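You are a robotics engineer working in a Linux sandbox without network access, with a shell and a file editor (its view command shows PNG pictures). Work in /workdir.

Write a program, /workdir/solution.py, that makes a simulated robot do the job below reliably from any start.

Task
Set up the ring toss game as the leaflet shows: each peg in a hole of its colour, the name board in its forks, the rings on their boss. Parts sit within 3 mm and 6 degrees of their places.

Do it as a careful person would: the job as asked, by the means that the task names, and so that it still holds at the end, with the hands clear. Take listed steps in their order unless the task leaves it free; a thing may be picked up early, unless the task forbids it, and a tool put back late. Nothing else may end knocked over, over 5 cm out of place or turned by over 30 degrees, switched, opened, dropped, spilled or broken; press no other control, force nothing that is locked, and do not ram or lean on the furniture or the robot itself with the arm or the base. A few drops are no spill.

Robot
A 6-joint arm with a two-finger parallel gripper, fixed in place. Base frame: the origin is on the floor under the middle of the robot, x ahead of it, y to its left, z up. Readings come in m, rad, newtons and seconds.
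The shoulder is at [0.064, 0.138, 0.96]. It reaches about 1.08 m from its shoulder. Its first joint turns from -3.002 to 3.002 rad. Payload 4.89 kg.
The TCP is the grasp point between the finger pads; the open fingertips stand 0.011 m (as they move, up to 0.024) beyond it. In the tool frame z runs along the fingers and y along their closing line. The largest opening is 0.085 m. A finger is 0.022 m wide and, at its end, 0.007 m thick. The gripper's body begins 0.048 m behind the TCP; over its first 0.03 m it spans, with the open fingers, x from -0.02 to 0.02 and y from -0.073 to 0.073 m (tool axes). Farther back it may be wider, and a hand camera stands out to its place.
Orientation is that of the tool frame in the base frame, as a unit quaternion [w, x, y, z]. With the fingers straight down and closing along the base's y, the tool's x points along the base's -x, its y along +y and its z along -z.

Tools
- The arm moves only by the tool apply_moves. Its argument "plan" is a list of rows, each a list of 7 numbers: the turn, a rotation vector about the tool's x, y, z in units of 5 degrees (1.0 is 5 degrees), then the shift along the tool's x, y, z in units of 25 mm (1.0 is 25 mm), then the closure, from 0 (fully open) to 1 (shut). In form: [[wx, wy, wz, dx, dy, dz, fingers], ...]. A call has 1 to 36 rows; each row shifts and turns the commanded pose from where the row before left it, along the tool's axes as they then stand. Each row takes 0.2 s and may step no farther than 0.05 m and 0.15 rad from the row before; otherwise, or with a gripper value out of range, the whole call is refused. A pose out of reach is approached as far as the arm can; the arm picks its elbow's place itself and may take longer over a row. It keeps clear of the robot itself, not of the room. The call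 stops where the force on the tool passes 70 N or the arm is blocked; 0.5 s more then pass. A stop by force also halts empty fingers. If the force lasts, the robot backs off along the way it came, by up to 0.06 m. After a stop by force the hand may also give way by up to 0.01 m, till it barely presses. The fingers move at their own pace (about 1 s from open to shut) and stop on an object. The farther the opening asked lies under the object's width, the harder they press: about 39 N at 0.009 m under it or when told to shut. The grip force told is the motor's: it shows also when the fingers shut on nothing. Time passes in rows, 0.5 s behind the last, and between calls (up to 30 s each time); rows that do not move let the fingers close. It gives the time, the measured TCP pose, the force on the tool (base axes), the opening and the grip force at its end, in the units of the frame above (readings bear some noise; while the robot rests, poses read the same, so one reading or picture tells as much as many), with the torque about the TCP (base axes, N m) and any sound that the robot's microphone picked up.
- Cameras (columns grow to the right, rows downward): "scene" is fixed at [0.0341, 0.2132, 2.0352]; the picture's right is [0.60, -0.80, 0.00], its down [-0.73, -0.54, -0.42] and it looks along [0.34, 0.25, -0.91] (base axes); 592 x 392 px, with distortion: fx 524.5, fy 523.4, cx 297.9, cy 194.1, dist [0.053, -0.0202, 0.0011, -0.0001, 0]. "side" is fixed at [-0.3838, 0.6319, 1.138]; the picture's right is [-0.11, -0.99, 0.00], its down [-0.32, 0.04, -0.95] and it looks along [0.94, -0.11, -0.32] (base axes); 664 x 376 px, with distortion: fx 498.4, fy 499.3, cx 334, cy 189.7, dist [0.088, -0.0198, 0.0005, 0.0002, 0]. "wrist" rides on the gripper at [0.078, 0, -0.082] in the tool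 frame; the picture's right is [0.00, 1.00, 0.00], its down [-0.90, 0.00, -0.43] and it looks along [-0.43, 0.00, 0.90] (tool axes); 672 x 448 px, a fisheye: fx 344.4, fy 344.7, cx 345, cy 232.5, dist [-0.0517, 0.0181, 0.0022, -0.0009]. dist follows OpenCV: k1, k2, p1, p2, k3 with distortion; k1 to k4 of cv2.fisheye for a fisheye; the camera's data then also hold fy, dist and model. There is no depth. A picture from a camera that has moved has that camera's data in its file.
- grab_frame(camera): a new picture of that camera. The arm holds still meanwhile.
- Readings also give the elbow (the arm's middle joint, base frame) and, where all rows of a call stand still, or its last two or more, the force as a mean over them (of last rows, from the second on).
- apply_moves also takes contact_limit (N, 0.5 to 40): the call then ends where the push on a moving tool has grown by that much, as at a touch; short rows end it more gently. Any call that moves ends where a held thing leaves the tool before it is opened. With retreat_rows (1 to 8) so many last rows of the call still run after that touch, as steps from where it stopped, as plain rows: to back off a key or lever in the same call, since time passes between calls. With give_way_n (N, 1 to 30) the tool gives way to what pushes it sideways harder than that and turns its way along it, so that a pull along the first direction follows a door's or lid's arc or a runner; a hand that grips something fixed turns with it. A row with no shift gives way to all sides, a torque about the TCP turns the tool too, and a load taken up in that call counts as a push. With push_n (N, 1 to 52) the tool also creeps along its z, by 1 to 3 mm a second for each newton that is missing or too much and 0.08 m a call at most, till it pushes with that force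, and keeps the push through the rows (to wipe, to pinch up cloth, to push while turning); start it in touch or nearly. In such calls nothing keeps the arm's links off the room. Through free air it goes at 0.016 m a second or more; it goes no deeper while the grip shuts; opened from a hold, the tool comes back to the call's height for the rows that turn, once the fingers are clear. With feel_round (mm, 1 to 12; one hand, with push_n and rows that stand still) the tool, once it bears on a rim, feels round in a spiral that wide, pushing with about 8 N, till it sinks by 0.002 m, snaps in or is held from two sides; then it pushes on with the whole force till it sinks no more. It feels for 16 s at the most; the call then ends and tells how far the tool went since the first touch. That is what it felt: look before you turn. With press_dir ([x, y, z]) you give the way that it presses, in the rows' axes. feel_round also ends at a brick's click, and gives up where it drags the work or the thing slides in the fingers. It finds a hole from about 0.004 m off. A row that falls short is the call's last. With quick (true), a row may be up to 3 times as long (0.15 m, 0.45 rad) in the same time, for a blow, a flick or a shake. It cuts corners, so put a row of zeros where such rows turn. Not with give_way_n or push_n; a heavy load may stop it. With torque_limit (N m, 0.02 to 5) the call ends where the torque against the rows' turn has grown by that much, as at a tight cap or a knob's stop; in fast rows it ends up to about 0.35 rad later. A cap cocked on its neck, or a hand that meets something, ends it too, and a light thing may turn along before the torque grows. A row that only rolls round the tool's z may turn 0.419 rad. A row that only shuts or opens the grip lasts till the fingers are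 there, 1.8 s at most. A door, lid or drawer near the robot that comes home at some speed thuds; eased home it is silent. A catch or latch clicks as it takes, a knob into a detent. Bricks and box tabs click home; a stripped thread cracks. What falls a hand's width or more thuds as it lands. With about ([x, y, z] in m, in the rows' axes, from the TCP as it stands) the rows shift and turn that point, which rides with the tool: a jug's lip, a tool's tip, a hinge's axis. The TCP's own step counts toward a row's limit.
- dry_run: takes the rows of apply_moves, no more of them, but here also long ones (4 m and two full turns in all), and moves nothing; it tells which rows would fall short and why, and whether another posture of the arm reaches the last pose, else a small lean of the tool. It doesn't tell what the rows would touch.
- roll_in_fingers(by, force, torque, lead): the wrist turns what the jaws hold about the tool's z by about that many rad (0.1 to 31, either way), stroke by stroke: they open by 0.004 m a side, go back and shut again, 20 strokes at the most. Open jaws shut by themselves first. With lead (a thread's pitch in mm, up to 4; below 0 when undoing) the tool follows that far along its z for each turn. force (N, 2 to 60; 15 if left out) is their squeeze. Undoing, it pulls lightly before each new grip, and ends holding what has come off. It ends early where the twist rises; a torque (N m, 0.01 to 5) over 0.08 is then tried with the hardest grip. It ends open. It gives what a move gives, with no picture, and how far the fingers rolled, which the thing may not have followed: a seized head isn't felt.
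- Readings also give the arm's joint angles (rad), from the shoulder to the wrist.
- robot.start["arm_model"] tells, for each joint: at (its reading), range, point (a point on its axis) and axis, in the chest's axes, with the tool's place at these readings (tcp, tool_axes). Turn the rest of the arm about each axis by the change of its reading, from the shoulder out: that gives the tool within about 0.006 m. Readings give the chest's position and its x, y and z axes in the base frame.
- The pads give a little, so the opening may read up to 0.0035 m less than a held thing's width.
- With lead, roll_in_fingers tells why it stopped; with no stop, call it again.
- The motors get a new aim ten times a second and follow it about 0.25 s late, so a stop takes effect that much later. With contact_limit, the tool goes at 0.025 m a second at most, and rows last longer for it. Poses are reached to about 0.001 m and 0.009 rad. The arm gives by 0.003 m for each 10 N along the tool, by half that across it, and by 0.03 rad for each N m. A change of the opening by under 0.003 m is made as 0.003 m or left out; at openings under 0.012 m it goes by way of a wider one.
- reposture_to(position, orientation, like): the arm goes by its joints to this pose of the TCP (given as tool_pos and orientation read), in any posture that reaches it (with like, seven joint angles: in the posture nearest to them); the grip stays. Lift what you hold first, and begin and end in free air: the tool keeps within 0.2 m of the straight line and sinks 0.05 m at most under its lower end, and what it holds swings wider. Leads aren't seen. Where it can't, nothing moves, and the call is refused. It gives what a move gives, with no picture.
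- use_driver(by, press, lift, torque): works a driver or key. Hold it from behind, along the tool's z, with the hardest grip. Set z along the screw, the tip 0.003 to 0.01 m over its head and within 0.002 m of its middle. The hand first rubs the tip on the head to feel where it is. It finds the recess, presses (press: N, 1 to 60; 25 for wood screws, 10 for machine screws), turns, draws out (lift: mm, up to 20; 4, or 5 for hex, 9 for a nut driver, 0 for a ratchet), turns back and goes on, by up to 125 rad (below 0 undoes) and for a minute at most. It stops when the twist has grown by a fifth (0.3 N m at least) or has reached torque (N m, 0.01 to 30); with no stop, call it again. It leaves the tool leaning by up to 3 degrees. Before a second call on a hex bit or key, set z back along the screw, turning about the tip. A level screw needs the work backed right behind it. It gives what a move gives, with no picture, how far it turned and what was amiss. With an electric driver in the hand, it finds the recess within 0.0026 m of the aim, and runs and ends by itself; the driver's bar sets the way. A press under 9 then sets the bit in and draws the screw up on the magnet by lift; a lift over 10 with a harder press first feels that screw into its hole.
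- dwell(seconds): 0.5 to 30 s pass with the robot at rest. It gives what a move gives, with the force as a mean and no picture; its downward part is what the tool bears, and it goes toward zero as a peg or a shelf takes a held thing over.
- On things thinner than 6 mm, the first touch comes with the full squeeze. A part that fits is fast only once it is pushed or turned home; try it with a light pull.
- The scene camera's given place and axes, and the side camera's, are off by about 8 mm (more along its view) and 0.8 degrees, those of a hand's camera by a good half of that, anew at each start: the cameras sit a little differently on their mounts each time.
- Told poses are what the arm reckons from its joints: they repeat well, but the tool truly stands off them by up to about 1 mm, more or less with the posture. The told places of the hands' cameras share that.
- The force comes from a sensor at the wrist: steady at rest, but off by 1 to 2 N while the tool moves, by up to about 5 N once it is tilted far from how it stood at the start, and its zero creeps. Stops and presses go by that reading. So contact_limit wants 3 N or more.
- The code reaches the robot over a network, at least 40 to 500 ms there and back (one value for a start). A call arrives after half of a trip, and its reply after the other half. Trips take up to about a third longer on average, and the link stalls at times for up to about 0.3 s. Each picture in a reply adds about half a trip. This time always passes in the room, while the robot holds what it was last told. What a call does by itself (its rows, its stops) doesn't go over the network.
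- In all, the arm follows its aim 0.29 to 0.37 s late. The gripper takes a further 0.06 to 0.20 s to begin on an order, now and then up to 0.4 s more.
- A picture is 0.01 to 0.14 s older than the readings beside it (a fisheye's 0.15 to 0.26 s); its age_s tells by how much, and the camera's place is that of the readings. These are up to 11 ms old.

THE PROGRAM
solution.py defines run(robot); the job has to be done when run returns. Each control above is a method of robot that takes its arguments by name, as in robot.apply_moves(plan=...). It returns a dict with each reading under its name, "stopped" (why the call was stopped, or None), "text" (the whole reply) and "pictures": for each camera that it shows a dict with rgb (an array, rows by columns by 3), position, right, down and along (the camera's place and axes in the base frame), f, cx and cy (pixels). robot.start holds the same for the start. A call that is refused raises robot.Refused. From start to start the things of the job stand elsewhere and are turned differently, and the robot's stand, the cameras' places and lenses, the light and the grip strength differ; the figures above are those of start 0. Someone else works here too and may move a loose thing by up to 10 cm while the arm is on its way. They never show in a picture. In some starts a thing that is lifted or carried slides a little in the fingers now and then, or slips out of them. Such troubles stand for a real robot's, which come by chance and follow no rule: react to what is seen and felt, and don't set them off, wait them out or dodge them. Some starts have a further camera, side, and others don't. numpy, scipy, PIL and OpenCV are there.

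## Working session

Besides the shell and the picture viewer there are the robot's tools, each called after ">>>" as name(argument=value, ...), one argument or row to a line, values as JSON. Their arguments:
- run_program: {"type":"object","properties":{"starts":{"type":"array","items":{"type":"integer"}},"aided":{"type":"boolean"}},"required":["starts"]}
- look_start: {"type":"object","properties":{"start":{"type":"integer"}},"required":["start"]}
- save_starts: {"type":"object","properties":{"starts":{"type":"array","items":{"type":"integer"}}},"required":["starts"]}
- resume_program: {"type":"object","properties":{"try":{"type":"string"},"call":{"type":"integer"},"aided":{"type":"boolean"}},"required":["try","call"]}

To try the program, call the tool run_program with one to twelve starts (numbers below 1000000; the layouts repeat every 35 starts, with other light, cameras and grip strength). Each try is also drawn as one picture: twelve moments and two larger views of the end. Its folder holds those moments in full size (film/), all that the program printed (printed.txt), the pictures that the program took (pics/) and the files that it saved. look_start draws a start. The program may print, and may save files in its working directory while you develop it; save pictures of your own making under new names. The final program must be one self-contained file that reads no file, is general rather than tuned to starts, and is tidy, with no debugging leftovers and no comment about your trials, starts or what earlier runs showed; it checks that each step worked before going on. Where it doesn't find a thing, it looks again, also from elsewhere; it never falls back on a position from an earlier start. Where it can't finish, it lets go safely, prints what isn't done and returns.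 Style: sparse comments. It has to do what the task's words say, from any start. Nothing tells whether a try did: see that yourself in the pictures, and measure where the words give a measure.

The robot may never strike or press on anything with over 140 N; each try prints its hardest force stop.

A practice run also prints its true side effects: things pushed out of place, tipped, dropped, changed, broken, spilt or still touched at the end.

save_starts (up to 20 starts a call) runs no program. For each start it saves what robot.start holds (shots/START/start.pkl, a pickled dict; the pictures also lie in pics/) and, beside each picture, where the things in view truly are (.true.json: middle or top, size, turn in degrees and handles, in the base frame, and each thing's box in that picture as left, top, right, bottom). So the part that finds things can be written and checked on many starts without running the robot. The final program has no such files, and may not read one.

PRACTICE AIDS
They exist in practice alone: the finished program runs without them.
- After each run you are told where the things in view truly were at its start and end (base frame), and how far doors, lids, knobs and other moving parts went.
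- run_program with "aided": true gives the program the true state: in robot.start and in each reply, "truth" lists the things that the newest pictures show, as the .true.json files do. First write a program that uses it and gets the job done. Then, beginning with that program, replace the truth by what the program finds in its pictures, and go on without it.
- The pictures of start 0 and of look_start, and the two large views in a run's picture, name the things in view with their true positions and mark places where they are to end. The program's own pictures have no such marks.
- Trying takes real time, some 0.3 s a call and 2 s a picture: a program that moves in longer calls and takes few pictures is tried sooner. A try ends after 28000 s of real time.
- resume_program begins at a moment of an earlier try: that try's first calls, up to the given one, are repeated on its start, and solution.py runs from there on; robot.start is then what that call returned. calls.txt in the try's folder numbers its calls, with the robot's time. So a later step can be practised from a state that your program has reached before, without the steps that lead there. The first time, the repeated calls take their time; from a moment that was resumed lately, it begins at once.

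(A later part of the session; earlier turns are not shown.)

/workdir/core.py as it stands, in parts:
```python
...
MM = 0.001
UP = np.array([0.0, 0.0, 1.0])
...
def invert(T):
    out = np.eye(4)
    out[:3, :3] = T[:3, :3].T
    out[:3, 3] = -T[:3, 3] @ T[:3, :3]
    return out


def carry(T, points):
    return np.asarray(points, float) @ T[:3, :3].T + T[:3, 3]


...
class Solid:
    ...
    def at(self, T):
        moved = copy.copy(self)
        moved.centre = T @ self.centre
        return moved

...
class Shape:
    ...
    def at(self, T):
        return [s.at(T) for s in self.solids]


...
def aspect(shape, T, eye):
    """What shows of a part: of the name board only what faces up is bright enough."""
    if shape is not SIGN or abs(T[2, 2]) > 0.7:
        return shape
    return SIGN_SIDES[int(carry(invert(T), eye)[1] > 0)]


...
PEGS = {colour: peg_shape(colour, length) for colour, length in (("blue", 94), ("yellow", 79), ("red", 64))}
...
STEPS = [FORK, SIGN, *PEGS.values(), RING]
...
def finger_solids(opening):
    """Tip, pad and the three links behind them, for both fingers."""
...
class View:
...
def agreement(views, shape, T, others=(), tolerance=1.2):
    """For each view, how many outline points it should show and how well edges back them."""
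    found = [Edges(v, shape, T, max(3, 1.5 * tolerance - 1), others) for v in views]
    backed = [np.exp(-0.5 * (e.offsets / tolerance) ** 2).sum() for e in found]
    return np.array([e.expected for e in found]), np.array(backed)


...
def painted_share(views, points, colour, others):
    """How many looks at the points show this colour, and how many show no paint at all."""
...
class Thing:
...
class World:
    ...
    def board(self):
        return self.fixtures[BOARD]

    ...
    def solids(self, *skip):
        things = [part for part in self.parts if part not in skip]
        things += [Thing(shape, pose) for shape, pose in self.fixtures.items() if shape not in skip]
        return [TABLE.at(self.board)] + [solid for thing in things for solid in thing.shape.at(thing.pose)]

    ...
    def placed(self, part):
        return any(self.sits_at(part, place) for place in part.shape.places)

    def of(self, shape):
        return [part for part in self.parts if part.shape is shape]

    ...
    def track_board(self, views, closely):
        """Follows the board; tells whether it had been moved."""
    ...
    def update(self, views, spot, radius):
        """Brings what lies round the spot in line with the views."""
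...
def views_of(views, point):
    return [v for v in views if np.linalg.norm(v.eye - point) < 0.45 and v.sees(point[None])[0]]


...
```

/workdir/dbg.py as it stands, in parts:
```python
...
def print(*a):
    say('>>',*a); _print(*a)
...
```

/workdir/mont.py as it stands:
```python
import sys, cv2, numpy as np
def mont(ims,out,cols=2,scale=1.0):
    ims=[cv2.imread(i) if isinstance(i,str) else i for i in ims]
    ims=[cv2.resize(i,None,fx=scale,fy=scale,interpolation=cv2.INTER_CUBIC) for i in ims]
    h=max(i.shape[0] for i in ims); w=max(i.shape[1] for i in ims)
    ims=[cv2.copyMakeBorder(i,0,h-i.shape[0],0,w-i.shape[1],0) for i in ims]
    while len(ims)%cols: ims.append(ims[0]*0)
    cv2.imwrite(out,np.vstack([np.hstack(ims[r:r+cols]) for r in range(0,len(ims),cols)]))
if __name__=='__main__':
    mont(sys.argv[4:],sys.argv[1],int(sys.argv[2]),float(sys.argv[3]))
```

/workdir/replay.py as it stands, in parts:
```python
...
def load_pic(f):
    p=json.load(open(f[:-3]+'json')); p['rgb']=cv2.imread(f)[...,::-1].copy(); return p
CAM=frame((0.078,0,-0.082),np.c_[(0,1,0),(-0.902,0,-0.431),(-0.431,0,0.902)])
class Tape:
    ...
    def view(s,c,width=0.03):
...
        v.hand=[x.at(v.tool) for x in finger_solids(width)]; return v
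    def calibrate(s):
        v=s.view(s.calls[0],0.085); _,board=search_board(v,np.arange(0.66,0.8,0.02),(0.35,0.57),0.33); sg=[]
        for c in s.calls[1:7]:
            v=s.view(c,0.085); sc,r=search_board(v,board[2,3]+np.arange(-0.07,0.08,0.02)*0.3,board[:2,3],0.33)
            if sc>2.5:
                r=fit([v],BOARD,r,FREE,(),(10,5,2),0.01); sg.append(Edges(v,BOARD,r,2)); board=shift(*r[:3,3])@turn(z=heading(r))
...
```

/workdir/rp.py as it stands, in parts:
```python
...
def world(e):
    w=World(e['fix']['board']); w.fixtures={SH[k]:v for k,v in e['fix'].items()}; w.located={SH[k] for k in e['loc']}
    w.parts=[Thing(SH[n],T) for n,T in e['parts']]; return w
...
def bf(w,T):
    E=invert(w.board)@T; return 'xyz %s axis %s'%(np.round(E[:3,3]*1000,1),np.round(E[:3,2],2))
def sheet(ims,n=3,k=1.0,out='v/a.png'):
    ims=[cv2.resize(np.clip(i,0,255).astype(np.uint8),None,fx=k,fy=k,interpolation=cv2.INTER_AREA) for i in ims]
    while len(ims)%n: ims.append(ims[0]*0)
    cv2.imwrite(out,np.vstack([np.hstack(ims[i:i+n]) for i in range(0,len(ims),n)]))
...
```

```bash
cd /workdir && cat src/e_job.py; cat replay.py dbg.py
```

```text
# ---------------------------------------------------------------- the job

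class Job:
    def __init__(self, robot):
        self.robot, self.arm = robot, Arm(robot)
        self.mount, self.tint = np.eye(4), 1.0
        self.world = self.planner = None
        self.held = self.grasp = None
        self.doubted = np.zeros(3)
        self.searched = False
        self.obstacle = None

    # ---- looking

    def snap(self):
        picture = self.robot.grab_frame(camera="wrist")["pictures"]["wrist"]
        return View(picture, self.mount, [s.at(self.arm.pose) for s in finger_solids(self.arm.width)], self.tint)

    def views(self, spot, count, reach=0.2):
        views = []
        for tool in self.planner.viewpoints(spot, count, self.arm.aim, reach):
            self.hover(tool, 0)
            if distance(tool, self.arm.aim) > 5 * MM:
                self.move([tool])
            views.append(self.snap())
        return views

    def look(self, spot, count, radius):
        self.world.update(self.views(spot, count, 0.2 + radius / 2), spot, radius)

    def spot_board(self):
        """The board's rough pose, from any camera."""
        pictures, home = dict(self.robot.start["pictures"]), self.arm.aim
        for angle in (0, 0.5, 1.0, 1.5, -0.5, -1.0, -1.5):
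            if angle:
                self.arm.follow(self.arm.swing(self.arm.aim, turn(z=angle) @ home))
                pictures = {name: self.robot.grab_frame(camera=name)["pictures"][name] for name in pictures}
            found = []
            for view in map(View, pictures.values()):
                heights = [z for z in view.eye[2] - np.geomspace(0.15, 1.7, 45) if 0.55 < z < 0.95]
                found.append(search_board(view, heights, (0.3, 0.3 * np.sign(angle + 0.1)), 0.8))
            score, board = max(found, key=lambda entry: entry[0])
            if score > 3.3:
                return board
        raise Trouble("the board is nowhere to be seen")

    def locate_board(self):
        """Finds the board closely, and with it the wrist camera's seat on its mount and its colour cast."""
        board = self.spot_board()
        for count, reach in ((1, 0.4), (6, 0.25), (6, 0.25), (6, 0.28)):
            self.world = World(board)
            self.planner = Planner(self.arm.model, self.world)
            sightings = []
            for view in self.views(carry(board, (-0.035, -0.01, BOARD_TOP)), count, reach):
                heights = board[2, 3] + np.arange(-0.07, 0.08, 0.02) * (1 if count == 1 else 0.3)
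                score, rough = search_board(view, heights, board[:2, 3], 0.33)
                if score > 2.5:
                    rough = fit([view], BOARD, rough, FREE, (), (10, 5, 2), 0.01)
                    sightings.append(Edges(view, BOARD, rough, 2))
                    board = shift(*rough[:3, 3]) @ turn(z=heading(rough))
            if len(sightings) > 3:
                mount, fine, error = calibrate(sightings, board)
                say("calibration", len(sightings), error, mount[:3, 3] / MM, fine[:3, 3] / MM)
                if error < 0.8:
                    self.mount, self.world.fixtures[BOARD] = mount, fine
                    self.tint = paper_tint([edges.view for edges in sightings], fine @ BEHIND_BOARD)
                    return
        raise Trouble("the board can't be made out")

    def search(self, done):
        """Looks over the table, nearest spots first, till done() holds."""
        near = self.world.last_seen
        grid = [(x, y) for x in (-0.28, 0.3) for y in (0.04, -0.17, 0.25)]
        grid += [(0, 0), (0, -0.2), (-0.52, 0.15), (-0.52, -0.1), (0.55, 0.15), (0.55, -0.1)]
        spots = sorted(carry(self.world.board, [(x, y, 0.03) for x, y in grid]), key=lambda s: np.linalg.norm(s - near))
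        for spot in [np.r_[near[:2], self.world.table + 0.03], *spots]:
            self.look(spot, 4, 0.2)
            say("search", [len(self.world.of(s)) for s in STEPS])
            if done():
                return True
        return False

    def survey(self):
        for x in (0.3, -0.28):
            self.look(carry(self.world.board, (x, 0.04, 0.03)), 4, 0.2)
        if not {RACK, TRAY} <= self.world.located:
            self.search(lambda: {RACK, TRAY} <= self.world.located)

    # ---- moving

    def move(self, path, step=0.04, **options):
        stopped = self.arm.follow(path, step, **options)
        self.check_grip()
        say(*["stopped", stopped[:120]] if stopped and "as much as was asked" not in stopped else [])
        if stopped and not options:
            raise Trouble("the arm was stopped")
        return stopped

    def check_grip(self):
        if self.held and self.arm.width < self.grasp.width - 4 * MM:
            name, self.held = self.held.shape.name, None
            self.world.last_seen, self.searched = self.arm.pose[:3, 3], False
            raise Trouble(f"a {name} slipped out of the fingers")

    def hover(self, goal, rise):
        """Goes by the lowest clear way to a point over the goal, at least rise above it."""
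        if sideways(goal) != sideways(self.arm.aim):
            self.flip_wrist(goal)
        start, skin = self.arm.aim, hand_skin(round(self.arm.width, 3))
        if self.held:
            skin = np.vstack([skin, carry(invert(self.grasp.pose), self.held.shape.skin)])
        floors = [0] if self.held and self.world.missing() == 1 else [HEADROOM, 0]
        for floor, bow in itertools.product(floors, (0, 0.05, 0.1, 0.2)):
            line = self.arm.swing(start, lift(goal, rise), bow)
            if path := line and self.planner.arch(line, skin, self.world.table + floor):
                break
        else:
            raise Trouble("there is no clear way")
        if path[0][2, 3] > start[2, 3] + MM:
            self.move(path[:1], 0.025)
        if not np.allclose(path[0], path[-1], atol=1e-4):
            self.move(path[1:], 0.03 if self.held else 0.045)

    def flip_wrist(self, goal):
        board = self.world.board
        down = hand_down(carry(board, (-0.035, -0.05, 0.3)), heading(board) - np.pi / 2)
        level = at_height(goal if sideways(goal) else self.arm.aim, down[2, 3]) @ shift(z=-0.08)
        self.hover(down if sideways(goal) else level, 0)
        self.arm.reposture(level if sideways(goal) else down)
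        say("  flipped", self.arm.reading["stopped"], np.array(self.arm.reading["joint angles"]), self.arm.width / MM)
        self.check_grip()

    def lower(self, goal, past=0.0):
        """Feels its way down to the goal, or a little past it; tells how far above the goal it ended."""
        self.move([at_height(goal, self.arm.aim[2, 3])], 0.01)
        for _ in range(4):
            before = self.arm.pose[2, 3]
            stopped = self.move([lift(goal, -past)], 0.004, contact_limit=4)
            height = self.arm.pose[2, 3] - goal[2, 3]
            if not stopped or height < 2 * MM or before - self.arm.pose[2, 3] < MM:
                break
        return height

    def rise(self, height):
        self.move([lift(self.arm.aim, height)], 0.007)

    # ---- handling

    def confirm(self, part):
        """Checks that the part is still where it was seen."""
        view = self.snap()
        tolerance = 0.6 / np.linalg.norm(view.eye - part.middle)
        (expected,), (backed,) = agreement([view], part.shape, part.pose, self.world.solids(part), tolerance)
        say("  confirm", expected, backed / (expected + 1))
        if expected > 20 and backed < 0.3 * expected and np.linalg.norm(part.middle - self.doubted) > 2 * MM:
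            self.doubted = part.middle
            raise Trouble(f"a {part.shape.name} was moved")

    def drag(self, part):
        tool, move = self.planner.drag(part)
        say("drag", part.shape.name, move / MM)
        self.hover(tool, 0.03)
        self.arm.grip(0)
        self.confirm(part)
        height = self.lower(tool, 5 * MM)
        say("  pressed", height / MM, self.arm.reading["wrist_force"])
        if height < 4.5 * MM:
            self.move([self.arm.aim, shift(*move) @ self.arm.aim], 0.003, contact_limit=15, **self.arm.pressing(5))
            self.arm.resync()
            say("  dragged", self.arm.reading["wrist_force"])
            part.pose = shift(*(self.arm.pose - tool)[:2, 3]) @ part.pose
        self.rise(0.03)

    def take(self, part, grasp, stance):
        say("take", part.shape.name, grasp.width / MM, stance.opening / MM, np.degrees(lean(part.pose)), np.degrees(np.pi - lean(stance.tool)), grasp.cost, stance.cost)
        self.hover(stance.tool, 0.03)
        self.arm.grip(stance.opening)
        idle = self.arm.load
        self.confirm(part)
        self.planner.failed.append(stance.tool)
        if self.lower(stance.tool) > 2.5 * MM:
            raise Trouble(f"something is in the way of a {part.shape.name}")
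        self.confirm(part)
        self.arm.grip(0)
        width, pose = self.arm.width, stance.part
        if abs(width - grasp.width) > 4.5 * MM:
            self.arm.grip(stance.opening)
            raise Trouble(f"the fingers missed a {part.shape.name}")
        if part.shape is FORK and grasp.width < 0.03 and (width > 21 * MM) != (grasp.width > 21 * MM):
            pose = pose @ turn(z=np.pi / 2)
        # The pads centre the part and square it to themselves.
        error = invert(stance.tool) @ self.arm.pose
        planned = invert(pose) @ stance.tool
        self.grasp = Grasp(planned @ shift(error[0, 3], 0, error[2, 3]) @ turn(y=rotvec(error)[1]), width, 0)
        self.held = part
        self.world.parts.remove(part)
        self.rise(0.025)
        say("  load", self.arm.load - idle)
        if self.arm.load > idle + 2.5:
            self.rise(-0.025)
            self.release(stance.opening, pose)
            raise Trouble(f"a {part.shape.name} sticks where it stands")
        self.planner.failed.pop()

    def inspect(self):
        """Looks at how the part sits in the fingers; gives the picture."""
        view, tool, shape = self.snap(), self.arm.pose, self.held.shape
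        before = invert(self.grasp.pose)
        held = before if shape is RING else in_hand(view, shape, tool, before, self.world.solids())
        say(*["  in hand", (held - before)[:3, 3] / MM, np.degrees(rotvec(held @ invert(before))[1])] * int(distance(held, before) > 1e-4))
        self.grasp.pose = invert(held)
        view.hand += shape.at(tool @ held)
        return view

    def aim_at(self, stance):
        """Brings the part over the stance's target; the target, or None if it has to be chosen anew."""
        world, target = self.world, stance.part
        self.hover(target @ self.grasp.pose, 0.055)
        view, board = self.inspect(), world.board
        if world.track_board([view], stance.kind == "place"):
            return None
        if stance.kind == "place":
            target = world.board @ invert(board) @ target
        clear = self.planner.crowding(target @ self.grasp.pose, self.grasp.width, world.solids(), [], -2 * MM)
        return target if clear else None

    def seat(self, target, kind):
        """Lowers the held part onto its target; tells whether it is in far enough to be let go."""
        shape = self.held.shape
        slack = 3 * MM if kind == "slots" else {SIGN: 10, RING: 6}.get(shape, 9) * MM
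        height = self.lower(target @ self.grasp.pose, 0 if kind == "slots" or shape is RING else 6 * MM)
        say("  touch", kind, height / MM)
        if kind == "rest" or height < slack:
            return True
        self.inspect()
        height = (self.arm.pose - target @ self.grasp.pose)[2, 3]
        if height > 30 * MM:
            self.obstacle = self.world.last_seen = target[:3, 3]
            raise Trouble(f"something is in the way of a {shape.name}")
        if slack < height < 20 * MM and shape.length:
            self.arm.feel_round()
            self.check_grip()
            height = (self.arm.pose - target @ self.grasp.pose)[2, 3]
            say("  felt", height / MM, (self.arm.pose - target @ self.grasp.pose)[:2, 3] / MM)
            self.inspect()
            if height < -6 * MM or lean(self.arm.pose @ invert(self.grasp.pose)) > 0.35:
                raise Trouble(f"a {shape.name} turned in the fingers")
        return height < slack

    def put(self):
        part = self.held
        self.hover(self.arm.aim, 0)
        self.inspect()
        for x, y in ((0, 0), (0, 0), (2, 0), (-2, 0), (0, 2), (0, -2), (3, 2), (-3, -2)):
            stance = self.planner.put(part, self.grasp)
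            say("put", stance.kind, np.degrees(np.pi - lean(stance.tool)), stance.cost)
            target = self.aim_at(stance)
            if target is None:
                continue
            if self.seat(shift(*self.world.board[:3, :2] @ (x * MM, y * MM)) @ target, stance.kind):
                self.release(stance.opening, target)
                return
            self.rise(0.025)
        self.obstacle = stance.part[:3, 3]
        raise Trouble(f"a {part.shape.name} won't go in")

    def release(self, opening, pose):
        part, self.held = self.held, None
        part.pose = pose
        self.world.parts.append(part)
        self.arm.grip(opening)
        if part.shape is RING and self.world.placed(part):
            self.centre(part, opening)
        if sideways(self.arm.aim):
            self.move([self.arm.aim @ shift(z=-0.03)], 0.003, contact_limit=8)
        self.rise(0.03)

    def centre(self, ring, opening):
        """A ring has some play on the boss; one that ends to one side is gripped again and set right."""
        tool = at_height(ring.pose @ self.grasp.pose, self.arm.aim[2, 3])
        others = self.world.solids(*self.world.of(RING))
        for _ in range(3):
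            views = [self.snap()]
            fits = [fit(views, RING, shift(*offset) @ ring.pose, (0, 1), others)
                    for offset in itertools.product((0, -2 * MM, 2 * MM), repeat=2)]
            error = (max(fits, key=lambda T: quality(views, RING, T, others)) - ring.pose)[:3, 3]
            say("  centred", error @ tool[:3, :3] / MM, error / MM, ring.pose[:3, 3] / MM, DEBUG.rings())
            if not 1.6 * MM < np.linalg.norm(error) < 5 * MM:
                return
            along = unit(tool[:3, 0] * (1, 1, 0))
            self.move([shift(*along * (error @ along)) @ tool], 0.003)
            self.arm.grip(0)
            self.rise(3 * MM)
            self.lower(tool)
            self.arm.grip(opening)

    def recover(self):
        """Sets down what is still held, as gently as can be, and lifts the hand."""
        if self.held:
            try:
                stance = self.planner.stance(self.planner.rests(self.held), self.grasp, self.world.solids())
                if stance:
                    self.hover(stance.tool, 0.03)
                self.lower(stance.tool if stance else at_height(self.arm.aim, self.world.table), 6 * MM)
                self.release(self.grasp.width + 0.012, self.arm.pose @ invert(self.grasp.pose))
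            except Trouble:
                self.held = None
        if self.arm.width < 0.012:
            self.arm.grip(0.012)
        if self.arm.aim[2, 3] < self.world.table + HEADROOM:
            self.arm.follow([lift(self.arm.aim, 0.03)], 0.007)

    # ---- the leaflet's steps

    def fetch(self, part):
        known = len(self.world.parts)
        self.look(part.middle, 2 if lean(part.pose) < 0.1 else 4, 0.02)
        if part in self.world.parts and not self.world.placed(part) and len(self.world.parts) >= known:
            if plan := self.planner.pick(part):
                self.take(part, *plan)
                self.put()
            else:
                self.drag(part)

    def step(self, shape):
        world, tries = self.world, collections.Counter()

        def loose():
            return [part for part in world.of(shape) if not world.placed(part)]

        def awkwardness(part):
            return tries[part] // 2 + lean(part.pose) - 2 * world.on_board(part) + np.linalg.norm(part.middle)

        for _ in range(3 * len(shape.places) + 12):
            try:
                if self.obstacle is not None:
                    spot, self.obstacle = self.obstacle + 0.03 * UP, None
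                    self.look(spot, 4, 0.14)
                elif world.missing() and not self.searched:
                    self.searched = not self.search(lambda: not world.missing())
                elif not world.vacancies(shape):
                    self.look(carry(world.board, np.mean(shape.places, 0)[:3, 3] + 0.03 * UP), 3, 0.14)
                    if not world.vacancies(shape):
                        return
                elif not world.due(shape):
                    return
                elif loose():
                    blockers = [part for T in world.due(shape) for part in world.blockers(shape, T) if tries[part] < 3]
                    part = min(blockers or loose(), key=awkwardness)
                    tries[part] += 1
                    if tries[part] > 8:
                        return
                    self.fetch(part)
                elif not self.search(lambda: loose() or not world.vacancies(shape)):
                    print(f"A {shape.name} is nowhere to be seen.")
                    return
            except (Trouble, self.robot.Refused) as trouble:
                print(f"Trying again: {trouble}.")
                self.recover()

    def work(self):
        self.locate_board()
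        self.survey()
        say("survey", [len(self.world.of(s)) for s in STEPS], [k.name for k in self.world.located])
        failures = collections.Counter()
        for _ in range(4 * len(STEPS)):
            due = [shape for shape in STEPS if self.world.due(shape) and failures[shape] < 3]
            if not due:
                return
            shape = min(due, key=lambda shape: failures[shape])
            self.step(shape)
            failures[shape] += bool(self.world.due(shape))
            if self.world.due(shape) or not self.undone():
                self.look(self.world.board[:3, 3] + 0.05 * UP, 4, 0.2)

    def undone(self):
        return [shape.name for shape in STEPS if not self.world or self.world.vacancies(shape)]


def run(robot):
    job = Job(robot)
    DEBUG.start(job)
    try:
        job.work()
    except (Trouble, robot.Refused) as trouble:
        print(f"Stopping: {trouble}.")
        if job.world:
            job.recover()
    print("Not done: " + ", ".join(job.undone()) + "." if job.undone() else "The game is set up.")
    DEBUG.end()
from rp import *
import json, pm
def load_pic(f):
    p=json.load(open(f[:-3]+'json')); p['rgb']=cv2.imread(f)[...,::-1].copy(); return p
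CAM=frame((0.078,0,-0.082),np.c_[(0,1,0),(-0.902,0,-0.431),(-0.431,0,0.902)])
class Tape:
    def __init__(s,run):
        s.P=pm.pics(run); s.mount=np.eye(4); s.tint=1.0; s.calls=sorted(s.P)
    def view(s,c,width=0.03):
        p=load_pic(s.P[c][0]); v=View(p,s.mount,(),s.tint); v.tool=v.told@invert(CAM)
        v.hand=[x.at(v.tool) for x in finger_solids(width)]; return v
    def calibrate(s):
        v=s.view(s.calls[0],0.085); _,board=search_board(v,np.arange(0.66,0.8,0.02),(0.35,0.57),0.33); sg=[]
        for c in s.calls[1:7]:
            v=s.view(c,0.085); sc,r=search_board(v,board[2,3]+np.arange(-0.07,0.08,0.02)*0.3,board[:2,3],0.33)
            if sc>2.5:
                r=fit([v],BOARD,r,FREE,(),(10,5,2),0.01); sg.append(Edges(v,BOARD,r,2)); board=shift(*r[:3,3])@turn(z=heading(r))
        s.mount,board,err=calibrate(sg,board); s.world=World(board); s.tint=paper_tint([e.view for e in sg],board@BEHIND_BOARD); return err
    def survey(s):
        w=s.world
        for k,x in enumerate((0.3,-0.28)):
            w.update([s.view(c,0.085) for c in s.calls[7+4*k:11+4*k]],carry(w.board,(x,0.04,0.03)),0.2)


import pickle, time
class DEBUG:
    log=[]; lines=[]
    @staticmethod
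    def start(job):
        DEBUG.job=job; DEBUG.t0=time.time(); r=job.robot; grab=r.grab_frame
        def g(**k):
            o=grab(**k); p=dict(o['pictures'][k['camera']]); p['rgb']=cv2.imencode('.png',np.ascontiguousarray(p['rgb']))[1]
            w=job.world
            DEBUG.log.append(dict(pic=p,tool=job.arm.pose,width=job.arm.width,truth=o.get('truth'),mount=job.mount,t=job.arm.reading['time_s'],
              held=job.held and (job.held.shape.name,job.grasp.pose), fix=w and {k.name:v for k,v in w.fixtures.items()},loc=w and [k.name for k in w.located],parts=w and [(q.shape.name,q.pose) for q in w.parts]))
            return o
        class R:
            start=r.start; apply_moves=r.apply_moves; grab_frame=staticmethod(g); Refused=r.Refused
        job.robot=R
    @staticmethod
    def rings():
        t=[np.array(x['centre'])*1000 for x in DEBUG.log[-1]['truth'] or [] if 'orange' in x['name'] and x['centre'][2]>0.745]
        return max(t,key=lambda c:c[2]) if t else ''
    @staticmethod
    def end():
        pickle.dump(DEBUG.log,open('log.pkl','wb'))
        print('real %.0fs cpu %.0fs pics %d'%(time.time()-DEBUG.t0,time.process_time(),len(DEBUG.log)))
_print=print
def say(*a):
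    if not a: return
    f=lambda x:('%.1f'%x if abs(x)>=3 else '%.2f'%x) if isinstance(x,(float,np.floating)) else '['+' '.join(map(f,x))+']' if isinstance(x,(np.ndarray,list)) else str(x)
    with open('trace.txt','a') as o: o.write('%d #%d '%(DEBUG.job.arm.reading['time_s'],len(DEBUG.log))+' '.join(map(f,a))+'\n')
def print(*a):
    say('>>',*a); _print(*a)
_run=run
def run(robot):
    try: _run(robot)
    except Exception:
        DEBUG.end(); raise
```

```bash
cd /workdir && cp good_042.py solution.py && rm -f runs/044_start1065/log.pkl && ls runs/044_start1065 | head; ls runs/044_start1065/pics | wc -l; head -60 runs/044_start1065/trace.txt; cat pm.py; cat rp.py
```

```text
calls.txt
film
film.png
pics
printed.txt
solution.py
trace.txt
3638
1041 #8 calibration 6 0.48 [1.29 0.18 -3.5] [257.4 540.6 720.0]
1099 #16 survey [1 0 1 0 1 2] [tray rack]
1127 #20 search [1 1 3 2 3 2]
1161 #24 search [2 1 3 2 3 2]
1188 #28 search [2 1 3 3 3 2]
1211 #32 search [2 1 3 1 3 2]
1235 #36 search [2 1 3 1 3 3]
1268 #40 search [2 1 3 0 3 3]
1292 #44 search [2 1 3 0 3 3]
1316 #48 search [2 1 3 0 3 3]
1336 #52 search [2 1 3 0 3 3]
1368 #56 search [2 1 3 0 3 3]
1385 #60 search [2 1 3 0 3 3]
1411 #64 search [2 1 3 0 3 3]
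1435 #68 search [2 1 3 0 3 3]
1487 #75 search [2 1 3 1 3 3]
1513 #79 search [2 1 3 2 3 3]
1538 #83 search [2 1 3 2 3 3]
1563 #87 search [2 1 3 2 3 3]
1585 #91 search [2 1 3 2 3 3]
1619 #95 search [2 1 3 2 3 3]
1643 #99 search [2 1 3 0 3 3]
1667 #103 search [2 1 3 0 3 2]
1688 #107 search [2 1 3 0 3 2]
1712 #111 search [2 1 3 0 3 3]
1733 #115 search [2 1 3 0 3 3]
1759 #119 search [2 1 3 0 3 3]
1776 #123 search [2 1 3 0 3 3]
1776 #123 >> A yellow peg is nowhere to be seen.
1811 #129 take ring 69.0 85.0 0.00 0.00 0.30 0.47
1817 #130   confirm 112 0.76
1826 #131   confirm 185 0.86
1830 #131   load 0.58
1832 #132 put place 0.07 0.48
1843 #133   touch place -0.00
1844 #134   centred [0.61 -0.29 0.00] [-0.05 -0.68 0.00] [286.0 400.4 744.0] [285.0 400.0 750.0]
1867 #138 take ring 69.0 85.0 0.00 0.00 0.30 0.47
1874 #139   confirm 115 0.74
1882 #140   confirm 186 0.86
1886 #140   load 0.38
1888 #141 put place 0.00 0.41
1899 #142   touch place 0.10
1900 #143   centred [1.04 0.10 0.00] [-0.60 -0.86 0.00] [286.3 400.8 756.0] [285.0 400.0 762.0]
1921 #147 take ring 69.0 85.0 5.5 5.5 0.30 0.35
1928 #148   confirm 114 0.65
1936 #149   confirm 184 0.64
1941 #149   load -0.36
1943 #150 put place 0.03 0.33
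1954 #151   touch place 3.5
1955 #152   centred [-0.75 -0.48 0.00] [0.79 0.42 0.00] [286.0 400.8 768.0] [287.0 401.0 774.0]
2022 #163 search [2 1 3 3 3 3]
2066 #170 search [2 1 3 3 3 3]
2110 #177 search [2 1 3 3 3 3]
2155 #184 search [2 1 3 3 3 3]
2199 #191 search [2 1 3 3 3 3]
2243 #198 search [2 1 3 3 3 3]
2288 #205 search [2 1 3 3 3 3]
2331 #212 search [2 1 3 3 3 3]
2375 #219 search [2 1 3 3 3 3]
2419 #226 search [2 1 3 3 3 3]
import sys,glob,json,cv2,numpy as np
from mont import mont
def pics(run):
    d=glob.glob('runs/'+run)[0]
    calls=[l.split() for l in open(d+'/calls.txt')]
    g=[(int(c[0]),float(c[1])) for c in calls if c[3]=='grab_frame']
    p=sorted(glob.glob(d+'/pics/*_wrist.png'),key=lambda f:int(f.split('/')[-1].split('_')[0]))
    p=p[len(p)-len(g):]
    return {c:(f,t) for (c,t),f in zip(g,p)}
if __name__=='__main__':
    P=pics(sys.argv[1]); a,b=int(sys.argv[2]),int(sys.argv[3]); ims=[]
    for c,(f,t) in P.items():
        if a<=c<=b:
            im=cv2.imread(f); cv2.putText(im,'%d t%d'%(c,t),(5,25),0,0.8,(255,255,255),2); ims.append(im); print(c,f,json.load(open(f[:-3]+'json'))['position'])
    mont(ims,'v/a.png',int(sys.argv[4]),float(sys.argv[5]))
import pickle,glob,sys
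from core import *
import core, tr
core.say=lambda *a:None
SH={s.name:s for s in STEPS+[BOARD,RACK,TRAY,LEAFLET]}
def load(run):
    d=sorted(glob.glob('runs/'+run+'*'))[0]
    return pickle.load(open(d+'/log.pkl','rb')), int(d.split('start')[1])
def world(e):
    w=World(e['fix']['board']); w.fixtures={SH[k]:v for k,v in e['fix'].items()}; w.located={SH[k] for k in e['loc']}
    w.parts=[Thing(SH[n],T) for n,T in e['parts']]; return w
def view(e):
    p=dict(e['pic']); p['rgb']=cv2.imdecode(p['rgb'],1)
    return View(p,e['mount'],[s.at(e['tool']) for s in finger_solids(e['width'])])
def planner(e,s):
    return Planner(Kinematics(tr.start(s%35)),world(e))
def bf(w,T):
    E=invert(w.board)@T; return 'xyz %s axis %s'%(np.round(E[:3,3]*1000,1),np.round(E[:3,2],2))
def sheet(ims,n=3,k=1.0,out='v/a.png'):
    ims=[cv2.resize(np.clip(i,0,255).astype(np.uint8),None,fx=k,fy=k,interpolation=cv2.INTER_AREA) for i in ims]
    while len(ims)%n: ims.append(ims[0]*0)
    cv2.imwrite(out,np.vstack([np.hstack(ims[i:i+n]) for i in range(0,len(ims),n)]))
def show(L,idx,n=3,k=0.66):
    ims=[]
    for i in idx:
        im=np.ascontiguousarray(view(L[i]).rgb[...,::-1]).astype(np.uint8); cv2.putText(im,'%d t%d'%(i,L[i]['t']),(5,25),0,0.8,(255,255,255),2); ims.append(im)
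    sheet(ims,n,k)
def changes(L,name,a=0,b=None):
    last=set()
    for i,e in list(enumerate(L))[a:b]:
        if not e['fix']: continue
        B=invert(e['fix']['board']); t={(tuple(np.rint(carry(B,x['centre'])*1000).astype(int).tolist()),x['tilt']) for x in e['truth'] or [] if name in x['name']}
        new=[x for x in t if not any(np.abs(np.subtract(x[0],y[0])).max()<3 and abs(x[1]-y[1])<3 for y in last)]
        if new: print(i,int(e['t']),name,new)
        last=t
```

```bash
cd /workdir && cat t74.py; echo ------; cat t72.py; echo -----; tail -30 runs/043_start1065/trace.txt
```

```text
from replay import *
import glob,os,pickle
out=[]
for run in sorted(os.path.basename(d) for p in sys.argv[2:] for d in glob.glob('runs/'+p)):
    t=Tape(run); t.calibrate(); w=t.world
    calls=t.calls[15:]
    def aimed(v,spot):
        return np.linalg.norm(v.project(spot[None])[0]-(345,232))<170 and 0.15<np.linalg.norm(v.eye-spot)<0.36
    groups=[[calls[0]]]
    for a,b in zip(calls,calls[1:]):
        if b-a<=3: groups[-1].append(b)
        else: groups.append([b])
    k=0
    for g in groups:
        if k>=6: break
        spot=carry(w.board,np.mean(STEPS[k].places,0)[:3,3]+0.03*UP)
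        # the optical axes of a step's check all pass by its spot
        def miss(v):
            d=unit(spot-v.eye); return v.project(spot[None])[0]
        vs=[t.view(c,0.03) for c in g[:3]] if len(g)>2 else []
        if len(vs)<3: continue
        w.parts=[]; w.track_board(vs,True)
        spot=carry(w.board,np.mean(STEPS[k].places,0)[:3,3]+0.03*UP)
        px=np.array([miss(v) for v in vs])
        if np.ptp(px,axis=0).max()>25 or np.linalg.norm(px.mean(0)-(345,200))>90: continue
        placed=[Thing(s,w.board@P) for s in STEPS[:k+1] for P in s.places]
        for j,s in enumerate(STEPS):
            for i,P in enumerate(s.places):
                w.parts=placed
                part=next((p for p in placed if p.shape is s and np.allclose(p.pose,w.board@P)),Thing(s,w.board@P))
                if np.linalg.norm((part.middle-spot)[:2])>0.14: continue
                e,b=agreement(vs,s,part.pose,w.solids(part))
                out.append((run,g[0],k,s.name,i,j<=k,e.sum(),b.sum()))
        k+=1
    print(run,k,end='; ',flush=True)
pickle.dump(out,open(sys.argv[1],'wb'))
------
from replay import *
t=Tape('037_start1040'); t.calibrate(); t.survey(); w=t.world
Y=PEGS['yellow']
loose=[p for p in w.parts if p.shape in (RING,PEGS['red'])]
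for calls,shapes in (((238,240,242),[FORK,SIGN,PEGS['blue'],Y]),((351,353,355),STEPS[:-1]),((420,422,424),STEPS)):
    w.parts=[Thing(s,w.board@P) for s in shapes for P in s.places]+[p for p in loose if p.shape not in shapes]
    vs=[t.view(c,0.03) for c in calls]
    for part in w.of(Y):
        near=views_of(vs,part.middle); core_=aspect(part.shape,part.pose,part.middle+UP).core
        print(' ',bf(w,part.pose),len(near),painted_share(near,carry(part.pose,core_),'yellow',w.solids(part)),[np.round(x,1) for x in agreement(vs,Y,part.pose,w.solids(part))])
    w.update(vs,carry(w.board,np.mean(shapes[-1].places,0)[:3,3]+0.03*UP),0.14)
    print(calls,[bf(w,p.pose) for p in w.of(Y)],len(w.vacancies(Y)))
-----tail: cannot open 'runs/043_start1065/trace.txt' for reading: No such file or directory
```

```bash
cd /workdir && export OMP_NUM_THREADS=1 && cat > t89.py <<'E'
from replay import *
import glob
fs=sorted(glob.glob('runs/044_start1065/pics/*_wrist.png'),key=lambda f:int(f.split('/')[-1].split('_')[0]))
print(len(fs),fs[:3])
t=Tape('043_start1065'); print(t.calibrate(), t.tint); w=t.world
def V(f,tint,width=0.03):
    p=load_pic(f); v=View(p,t.mount,(),tint); tool=v.told@invert(CAM); v.hand=[x.at(tool) for x in finger_solids(width)]; return v
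Y=PEGS['yellow']
off=len(fs)-int(open('runs/044_start1065/trace.txt').read().strip().split('\n')[-1].split()[1][1:])
print('off',off)
for a,b in ((163,166),(166,170),(170,173)):
  for tint in (1.0,t.tint):
    vs=[V(f,tint,0.085) for f in fs[off+a:off+b]]
    w.parts=[Thing(s,w.board@P) for s in STEPS for P in s.places]
    w.track_board(vs,True)
    for part in w.of(Y):
        near=views_of(vs,part.middle)
        print(a,round(tint,3),bf(w,part.pose),len(near),np.round(painted_share(near,carry(part.pose,Y.core),'yellow',w.solids(part)),1),[np.round(x,1) for x in agreement(vs,Y,part.pose,w.solids(part))])
ims=[cv2.imread(f) for f in fs[off+163:off+169]]
sheet(ims,3,0.8)
E
python t89.py
```

```text
1819 ['runs/044_start1065/pics/452_wrist.png', 'runs/044_start1065/pics/454_wrist.png', 'runs/044_start1065/pics/456_wrist.png']
0.5320211130375218 0.9855434100041687
off 1
163 1.0 xyz [-110.   62.   10.] axis [0. 0. 1.] 3 [5. 0.] [array([23, 26,  8]), array([16.3, 21.4,  5.4])]
163 1.0 xyz [-35. -10.  10.] axis [0. 0. 1.] 3 [2. 1.] [array([19, 19, 19]), array([10.9, 10.3, 12.6])]
163 1.0 xyz [ 40. -82.  10.] axis [0. 0. 1.] 3 [1.9 3. ] [array([23, 11, 26]), array([13.2,  7.6, 16.7])]
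163 0.986 xyz [-110.   62.   10.] axis [0. 0. 1.] 3 [5. 0.] [array([23, 26,  8]), array([16.2, 21.5,  5.4])]
163 0.986 xyz [-35. -10.  10.] axis [0. 0. 1.] 3 [2. 1.] [array([19, 19, 19]), array([10.9, 10.2, 10.6])]
163 0.986 xyz [ 40. -82.  10.] axis [0. 0. 1.] 3 [1.2 3. ] [array([23, 11, 26]), array([13.2,  7.6, 14.7])]
166 1.0 xyz [-110.   62.   10.] axis [0. 0. 1.] 3 [11.  0.] [array([25, 18, 35,  0]), array([18.5, 16.1, 21. ,  0. ])]
166 1.0 xyz [-35. -10.  10.] axis [0. 0. 1.] 4 [9. 0.] [array([21, 24, 36,  9]), array([14.2, 18.1, 17.8,  7.2])]
166 1.0 xyz [ 40. -82.  10.] axis [0. 0. 1.] 4 [5.8 1. ] [array([18, 18, 37, 18]), array([11.3, 12.2, 16.1,  9.8])]
166 0.986 xyz [-110.   62.   10.] axis [0. 0. 1.] 3 [11.  0.] [array([25, 18, 35,  0]), array([18.2, 16.2, 20.9,  0. ])]
166 0.986 xyz [-35. -10.  10.] axis [0. 0. 1.] 4 [9. 0.] [array([21, 24, 36,  9]), array([13.9, 17.6, 17.4,  7.4])]
166 0.986 xyz [ 40. -82.  10.] axis [0. 0. 1.] 4 [5.8 1. ] [array([18, 18, 37, 18]), array([11.1, 12. , 15.9,  9.9])]
170 1.0 xyz [-110.   62.   10.] axis [0. 0. 1.] 3 [5. 0.] [array([23, 26,  8]), array([16.4, 21.3,  5.1])]
170 1.0 xyz [-35. -10.  10.] axis [0. 0. 1.] 3 [2. 1.] [array([19, 19, 19]), array([11.7, 11.4, 11.2])]
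170 1.0 xyz [ 40. -82.  10.] axis [0. 0. 1.] 3 [1.5 3. ] [array([23, 11, 26]), array([13.7,  8.3, 15.8])]
170 0.986 xyz [-110.   62.   10.] axis [0. 0. 1.] 3 [5. 0.] [array([23, 26,  8]), array([16.4, 21.2,  5.4])]
170 0.986 xyz [-35. -10.  10.] axis [0. 0. 1.] 3 [2. 1.] [array([19, 19, 19]), array([11.6, 11.4,  9.3])]
170 0.986 xyz [ 40. -82.  10.] axis [0. 0. 1.] 3 [1. 3.] [array([23, 11, 26]), array([12.7,  8.3, 10.7])]
```

View /workdir/v/a.png

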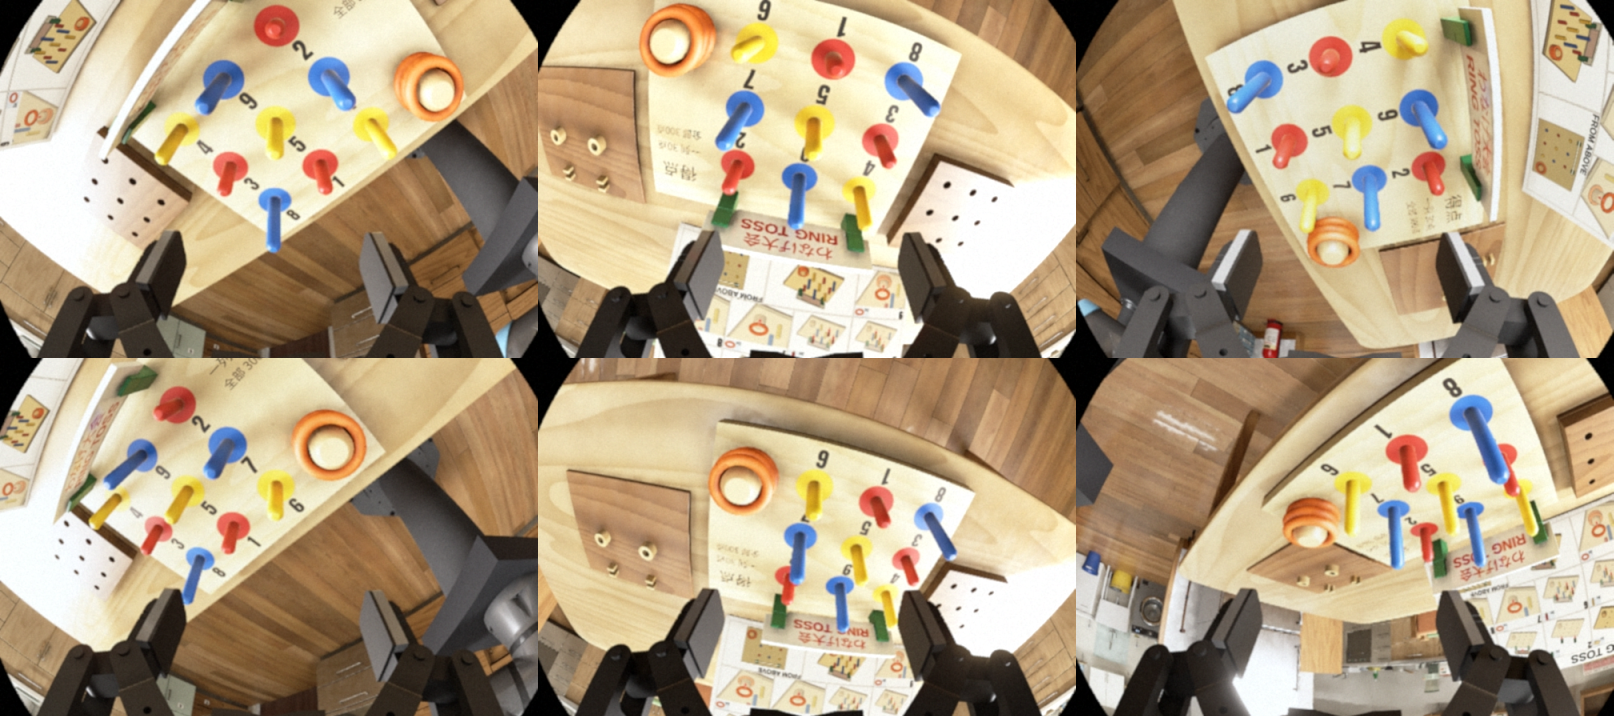

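```bash
cd /workdir && export OMP_NUM_THREADS=1 && cat > t90.py <<'E'
from replay import *
import glob
fs=sorted(glob.glob('runs/044_start1065/pics/*_wrist.png'),key=lambda f:int(f.split('/')[-1].split('_')[0]))
t=Tape('043_start1065'); t.calibrate(); w=t.world
def V(f,tint,width=0.03):
    p=load_pic(f); v=View(p,t.mount,(),tint); tool=v.told@invert(CAM); v.hand=[x.at(tool) for x in finger_solids(width)]; return v
groups=[(a,a+4) for a in range(7,68,4) if a>=15 or True]
groups=[(8,12),(12,16)]+[(a,a+4) for a in range(16,68,4)]+[(68,71)]+[(a,a+4) for a in range(71,123,4)]
for a,b in groups:
    vs=[V(f,t.tint,0.03) for f in fs[1+a:1+b]]
    w.parts=[Thing(s,w.board@P) for s in STEPS[:-1] for P in s.places]
    for part in w.parts:
        near=views_of(vs,part.middle); core_=aspect(part.shape,part.pose,part.middle+UP).core
        yes,no=painted_share(near,carry(part.pose,core_),part.shape.colour,w.solids(part))
        e,bk=(x.sum() for x in agreement(vs,part.shape,part.pose,w.solids(part)))
        r1=no>yes and no>=3 and len(near)>1; r2=part.shape in PEGS.values() and len(near)>1 and e>20 and bk/(e+10)<0.1
        if r1 or r2:
            en,bn=agreement(near,part.shape,part.pose,w.solids(part))
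            print(a,part.shape.name,bf(w,part.pose)[:24],'paint' if r1 else '','outline' if r2 else '',len(near),round(yes,1),round(no,1),'q %.2f'%(bn.sum()/(en.sum()+10)),en,np.round(bn),[round(np.linalg.norm(v.eye-part.middle),2) for v in near])
E
python t90.py
```

```text
68 yellow peg xyz [-35. -10.  10.] axi paint  3 0.0 5.0 q 0.34 [17 28 31] [ 8.  7. 13.] [np.float64(0.29), np.float64(0.23), np.float64(0.34)]
68 yellow peg xyz [ 40. -82.  10.] axi paint  2 1.5 5.0 q 0.38 [23 34] [12. 13.] [np.float64(0.33), np.float64(0.29)]
```

```bash
cd /workdir && export OMP_NUM_THREADS=1 && cat > t91.py <<'E'
from replay import *
import glob,traceback,sys
fs=sorted(glob.glob('runs/044_start1065/pics/*_wrist.png'),key=lambda f:int(f.split('/')[-1].split('_')[0]))
t=Tape('043_start1065'); t.P={i:(f,0) for i,f in enumerate(fs)}; t.calls=list(range(2,len(fs)))
t.calls=[1]+list(range(3,len(fs))) if len(sys.argv)>2 else t.calls
print(t.calibrate(),t.tint,t.mount[:3,3]/MM,t.world.board[:3,3]/MM)
if sys.argv[1]=='off': t.tint=1.0
w=t.world; pos=[9]
old=World.forget
def forget(self,part):
    print('   forget',part.shape.name,bf(self,part.pose),self.placed(part),traceback.extract_stack()[-2].name); old(self,part)
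World.forget=forget
def look(spot,n,r):
    vs=[t.view(c,0.03) for c in range(pos[0],pos[0]+n)]; pos[0]+=n
    w.update(vs,spot,r); print(pos[0]-1,[len(w.of(s)) for s in STEPS],[bf(w,p.pose)[4:24] for p in w.of(PEGS['yellow'])],flush=True)
for x in (0.3,-0.28): look(carry(w.board,(x,0.04,0.03)),4,0.2)
near=w.last_seen
grid = [(x, y) for x in (-0.28, 0.3) for y in (0.04, -0.17, 0.25)]
grid += [(0, 0), (0, -0.2), (-0.52, 0.15), (-0.52, -0.1), (0.55, 0.15), (0.55, -0.1)]
spots = sorted(carry(w.board, [(x, y, 0.03) for x, y in grid]), key=lambda s: np.linalg.norm(s - near))
for spot in [np.r_[near[:2], w.table + 0.03], *spots][:7]: look(spot,4,0.2)
E
python t91.py on > o91a.txt 2>&1 & python t91.py off > o91b.txt 2>&1; wait; cat o91a.txt; echo; cat o91b.txt; head -5 runs/044_start1065/calls.txt; grep -n grab runs/044_start1065/calls.txt | awk '$1+0>445' | head -12
```

```text
0.4764275756725195 0.9805255748474895 [ 1.2742538   0.15651213 -3.47228903] [257.41848642 540.54963398 719.94510768]
12 [0, 0, 0, 0, 0, 3] []
16 [1, 0, 0, 0, 1, 3] []
20 [1, 1, 3, 2, 3, 3] ['[-111.    62.4    6.', '[-35.   -9.6  10. ] ']
24 [2, 1, 3, 2, 3, 3] ['[-110.7   62.2   10.', '[-35.   -9.6  10. ] ']
28 [2, 1, 3, 3, 3, 3] ['[-110.7   62.2   10.', '[-35.   -9.6  10. ] ', '[ 40.4 -80.6  10. ] ']
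   forget yellow peg xyz [-110.7   62.2   10. ] axis [0. 0. 1.] True update
   forget yellow peg xyz [-35.   -9.6  10. ] axis [0. 0. 1.] True update
32 [2, 1, 3, 1, 3, 3] ['[ 40.4 -80.6  10. ] ']
36 [2, 1, 3, 1, 3, 3] ['[ 40.4 -80.6  10. ] ']
   forget yellow peg xyz [ 40.4 -80.6  10. ] axis [0. 0. 1.] True update
40 [2, 1, 3, 0, 3, 3] []
44 [2, 1, 3, 0, 3, 3] []

0.4764275756725195 0.9805255748474895 [ 1.2742538   0.15651213 -3.47228903] [257.41848642 540.54963398 719.94510768]
12 [0, 0, 0, 0, 0, 3] []
16 [1, 0, 0, 0, 1, 3] []
20 [1, 1, 3, 2, 3, 3] ['[-111.    62.4   10.', '[-35.   -9.6  10. ] ']
24 [2, 1, 3, 2, 3, 3] ['[-111.    62.4   10.', '[-35.   -9.6  10. ] ']
28 [2, 1, 3, 3, 3, 3] ['[-111.    62.4   10.', '[-35.   -9.6  10. ] ', '[ 40.4 -80.6  10. ] ']
   forget yellow peg xyz [-35.   -9.6  10. ] axis [0. 0. 1.] True update
32 [2, 1, 3, 2, 3, 3] ['[-111.    62.4   10.', '[ 40.4 -80.6  10. ] ']
36 [2, 1, 3, 2, 3, 3] ['[-111.    62.4   10.', '[ 40.4 -80.6  10. ] ']
40 [2, 1, 3, 2, 3, 3] ['[-111.    62.4   10.', '[ 40.4 -80.6  10. ] ']
44 [2, 1, 3, 2, 3, 3] ['[-111.    62.4   10.', '[ 40.4 -80.6  10. ] ']
1 5.2 s apply_moves
2 5.3 s grab_frame
3 13.4 s apply_moves
4 13.6 s grab_frame
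5 18.1 s apply_moves
447:447 1128.0 s grab_frame
450:450 1147.8 s grab_frame
452:452 1152.9 s grab_frame
454:454 1156.9 s grab_frame
456:456 1161.5 s grab_frame
459:459 1174.6 s grab_frame
462:462 1179.2 s grab_frame
464:464 1184.9 s grab_frame
466:466 1188.7 s grab_frame
468:468 1197.8 s grab_frame
470:470 1202.8 s grab_frame
472:472 1206.9 s grab_frame
```

```bash
cd /workdir && export OMP_NUM_THREADS=1 && sed -e 's/out.append((run,g\[0\],k,s.name,i,j<=k,e.sum(),b.sum()))/near=views_of(vs,part.middle); yes,no=painted_share(near,carry(part.pose,aspect(s,part.pose,part.middle+UP).core),s.colour,w.solids(part)); out.append((run,g[0],k,s.name,i,j<=k,e.sum(),b.sum(),len(near),yes,no))/' -e '/if np.linalg.norm((part.middle-spot)\[:2\])>0.14: continue/d' t74.py > t92.py && (timeout 560 python t92.py p1.pkl '042_*' '037_start1046' '026_start1020' > o1.txt 2>&1 & timeout 560 python t92.py p2.pkl '043_*' '026_start1013' '028_start1027' > o2.txt 2>&1; wait); cat o1.txt o2.txt
```

```text
026_start1020 6; 037_start1046 6; 042_start1047 6; 042_start1048 6; 042_start1050 6; 042_start1051 6; 042_start1052 6; 042_start1053 6; 042_start1054 6; 042_start1055 6; 042_start1056 6; 042_start1057 6; 042_start1080 6; 042_start1081 6; 026_start1013 6; 028_start1027 6; 043_start1058 6; 043_start1059 6; 043_start1060 6; 043_start1061 6; 043_start1062 6; 043_start1063 6; 043_start1064 6; 043_start1065 6; 043_start1066 6; 043_start1067 6; 043_start1068 5; 043_start1075 6; 
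```

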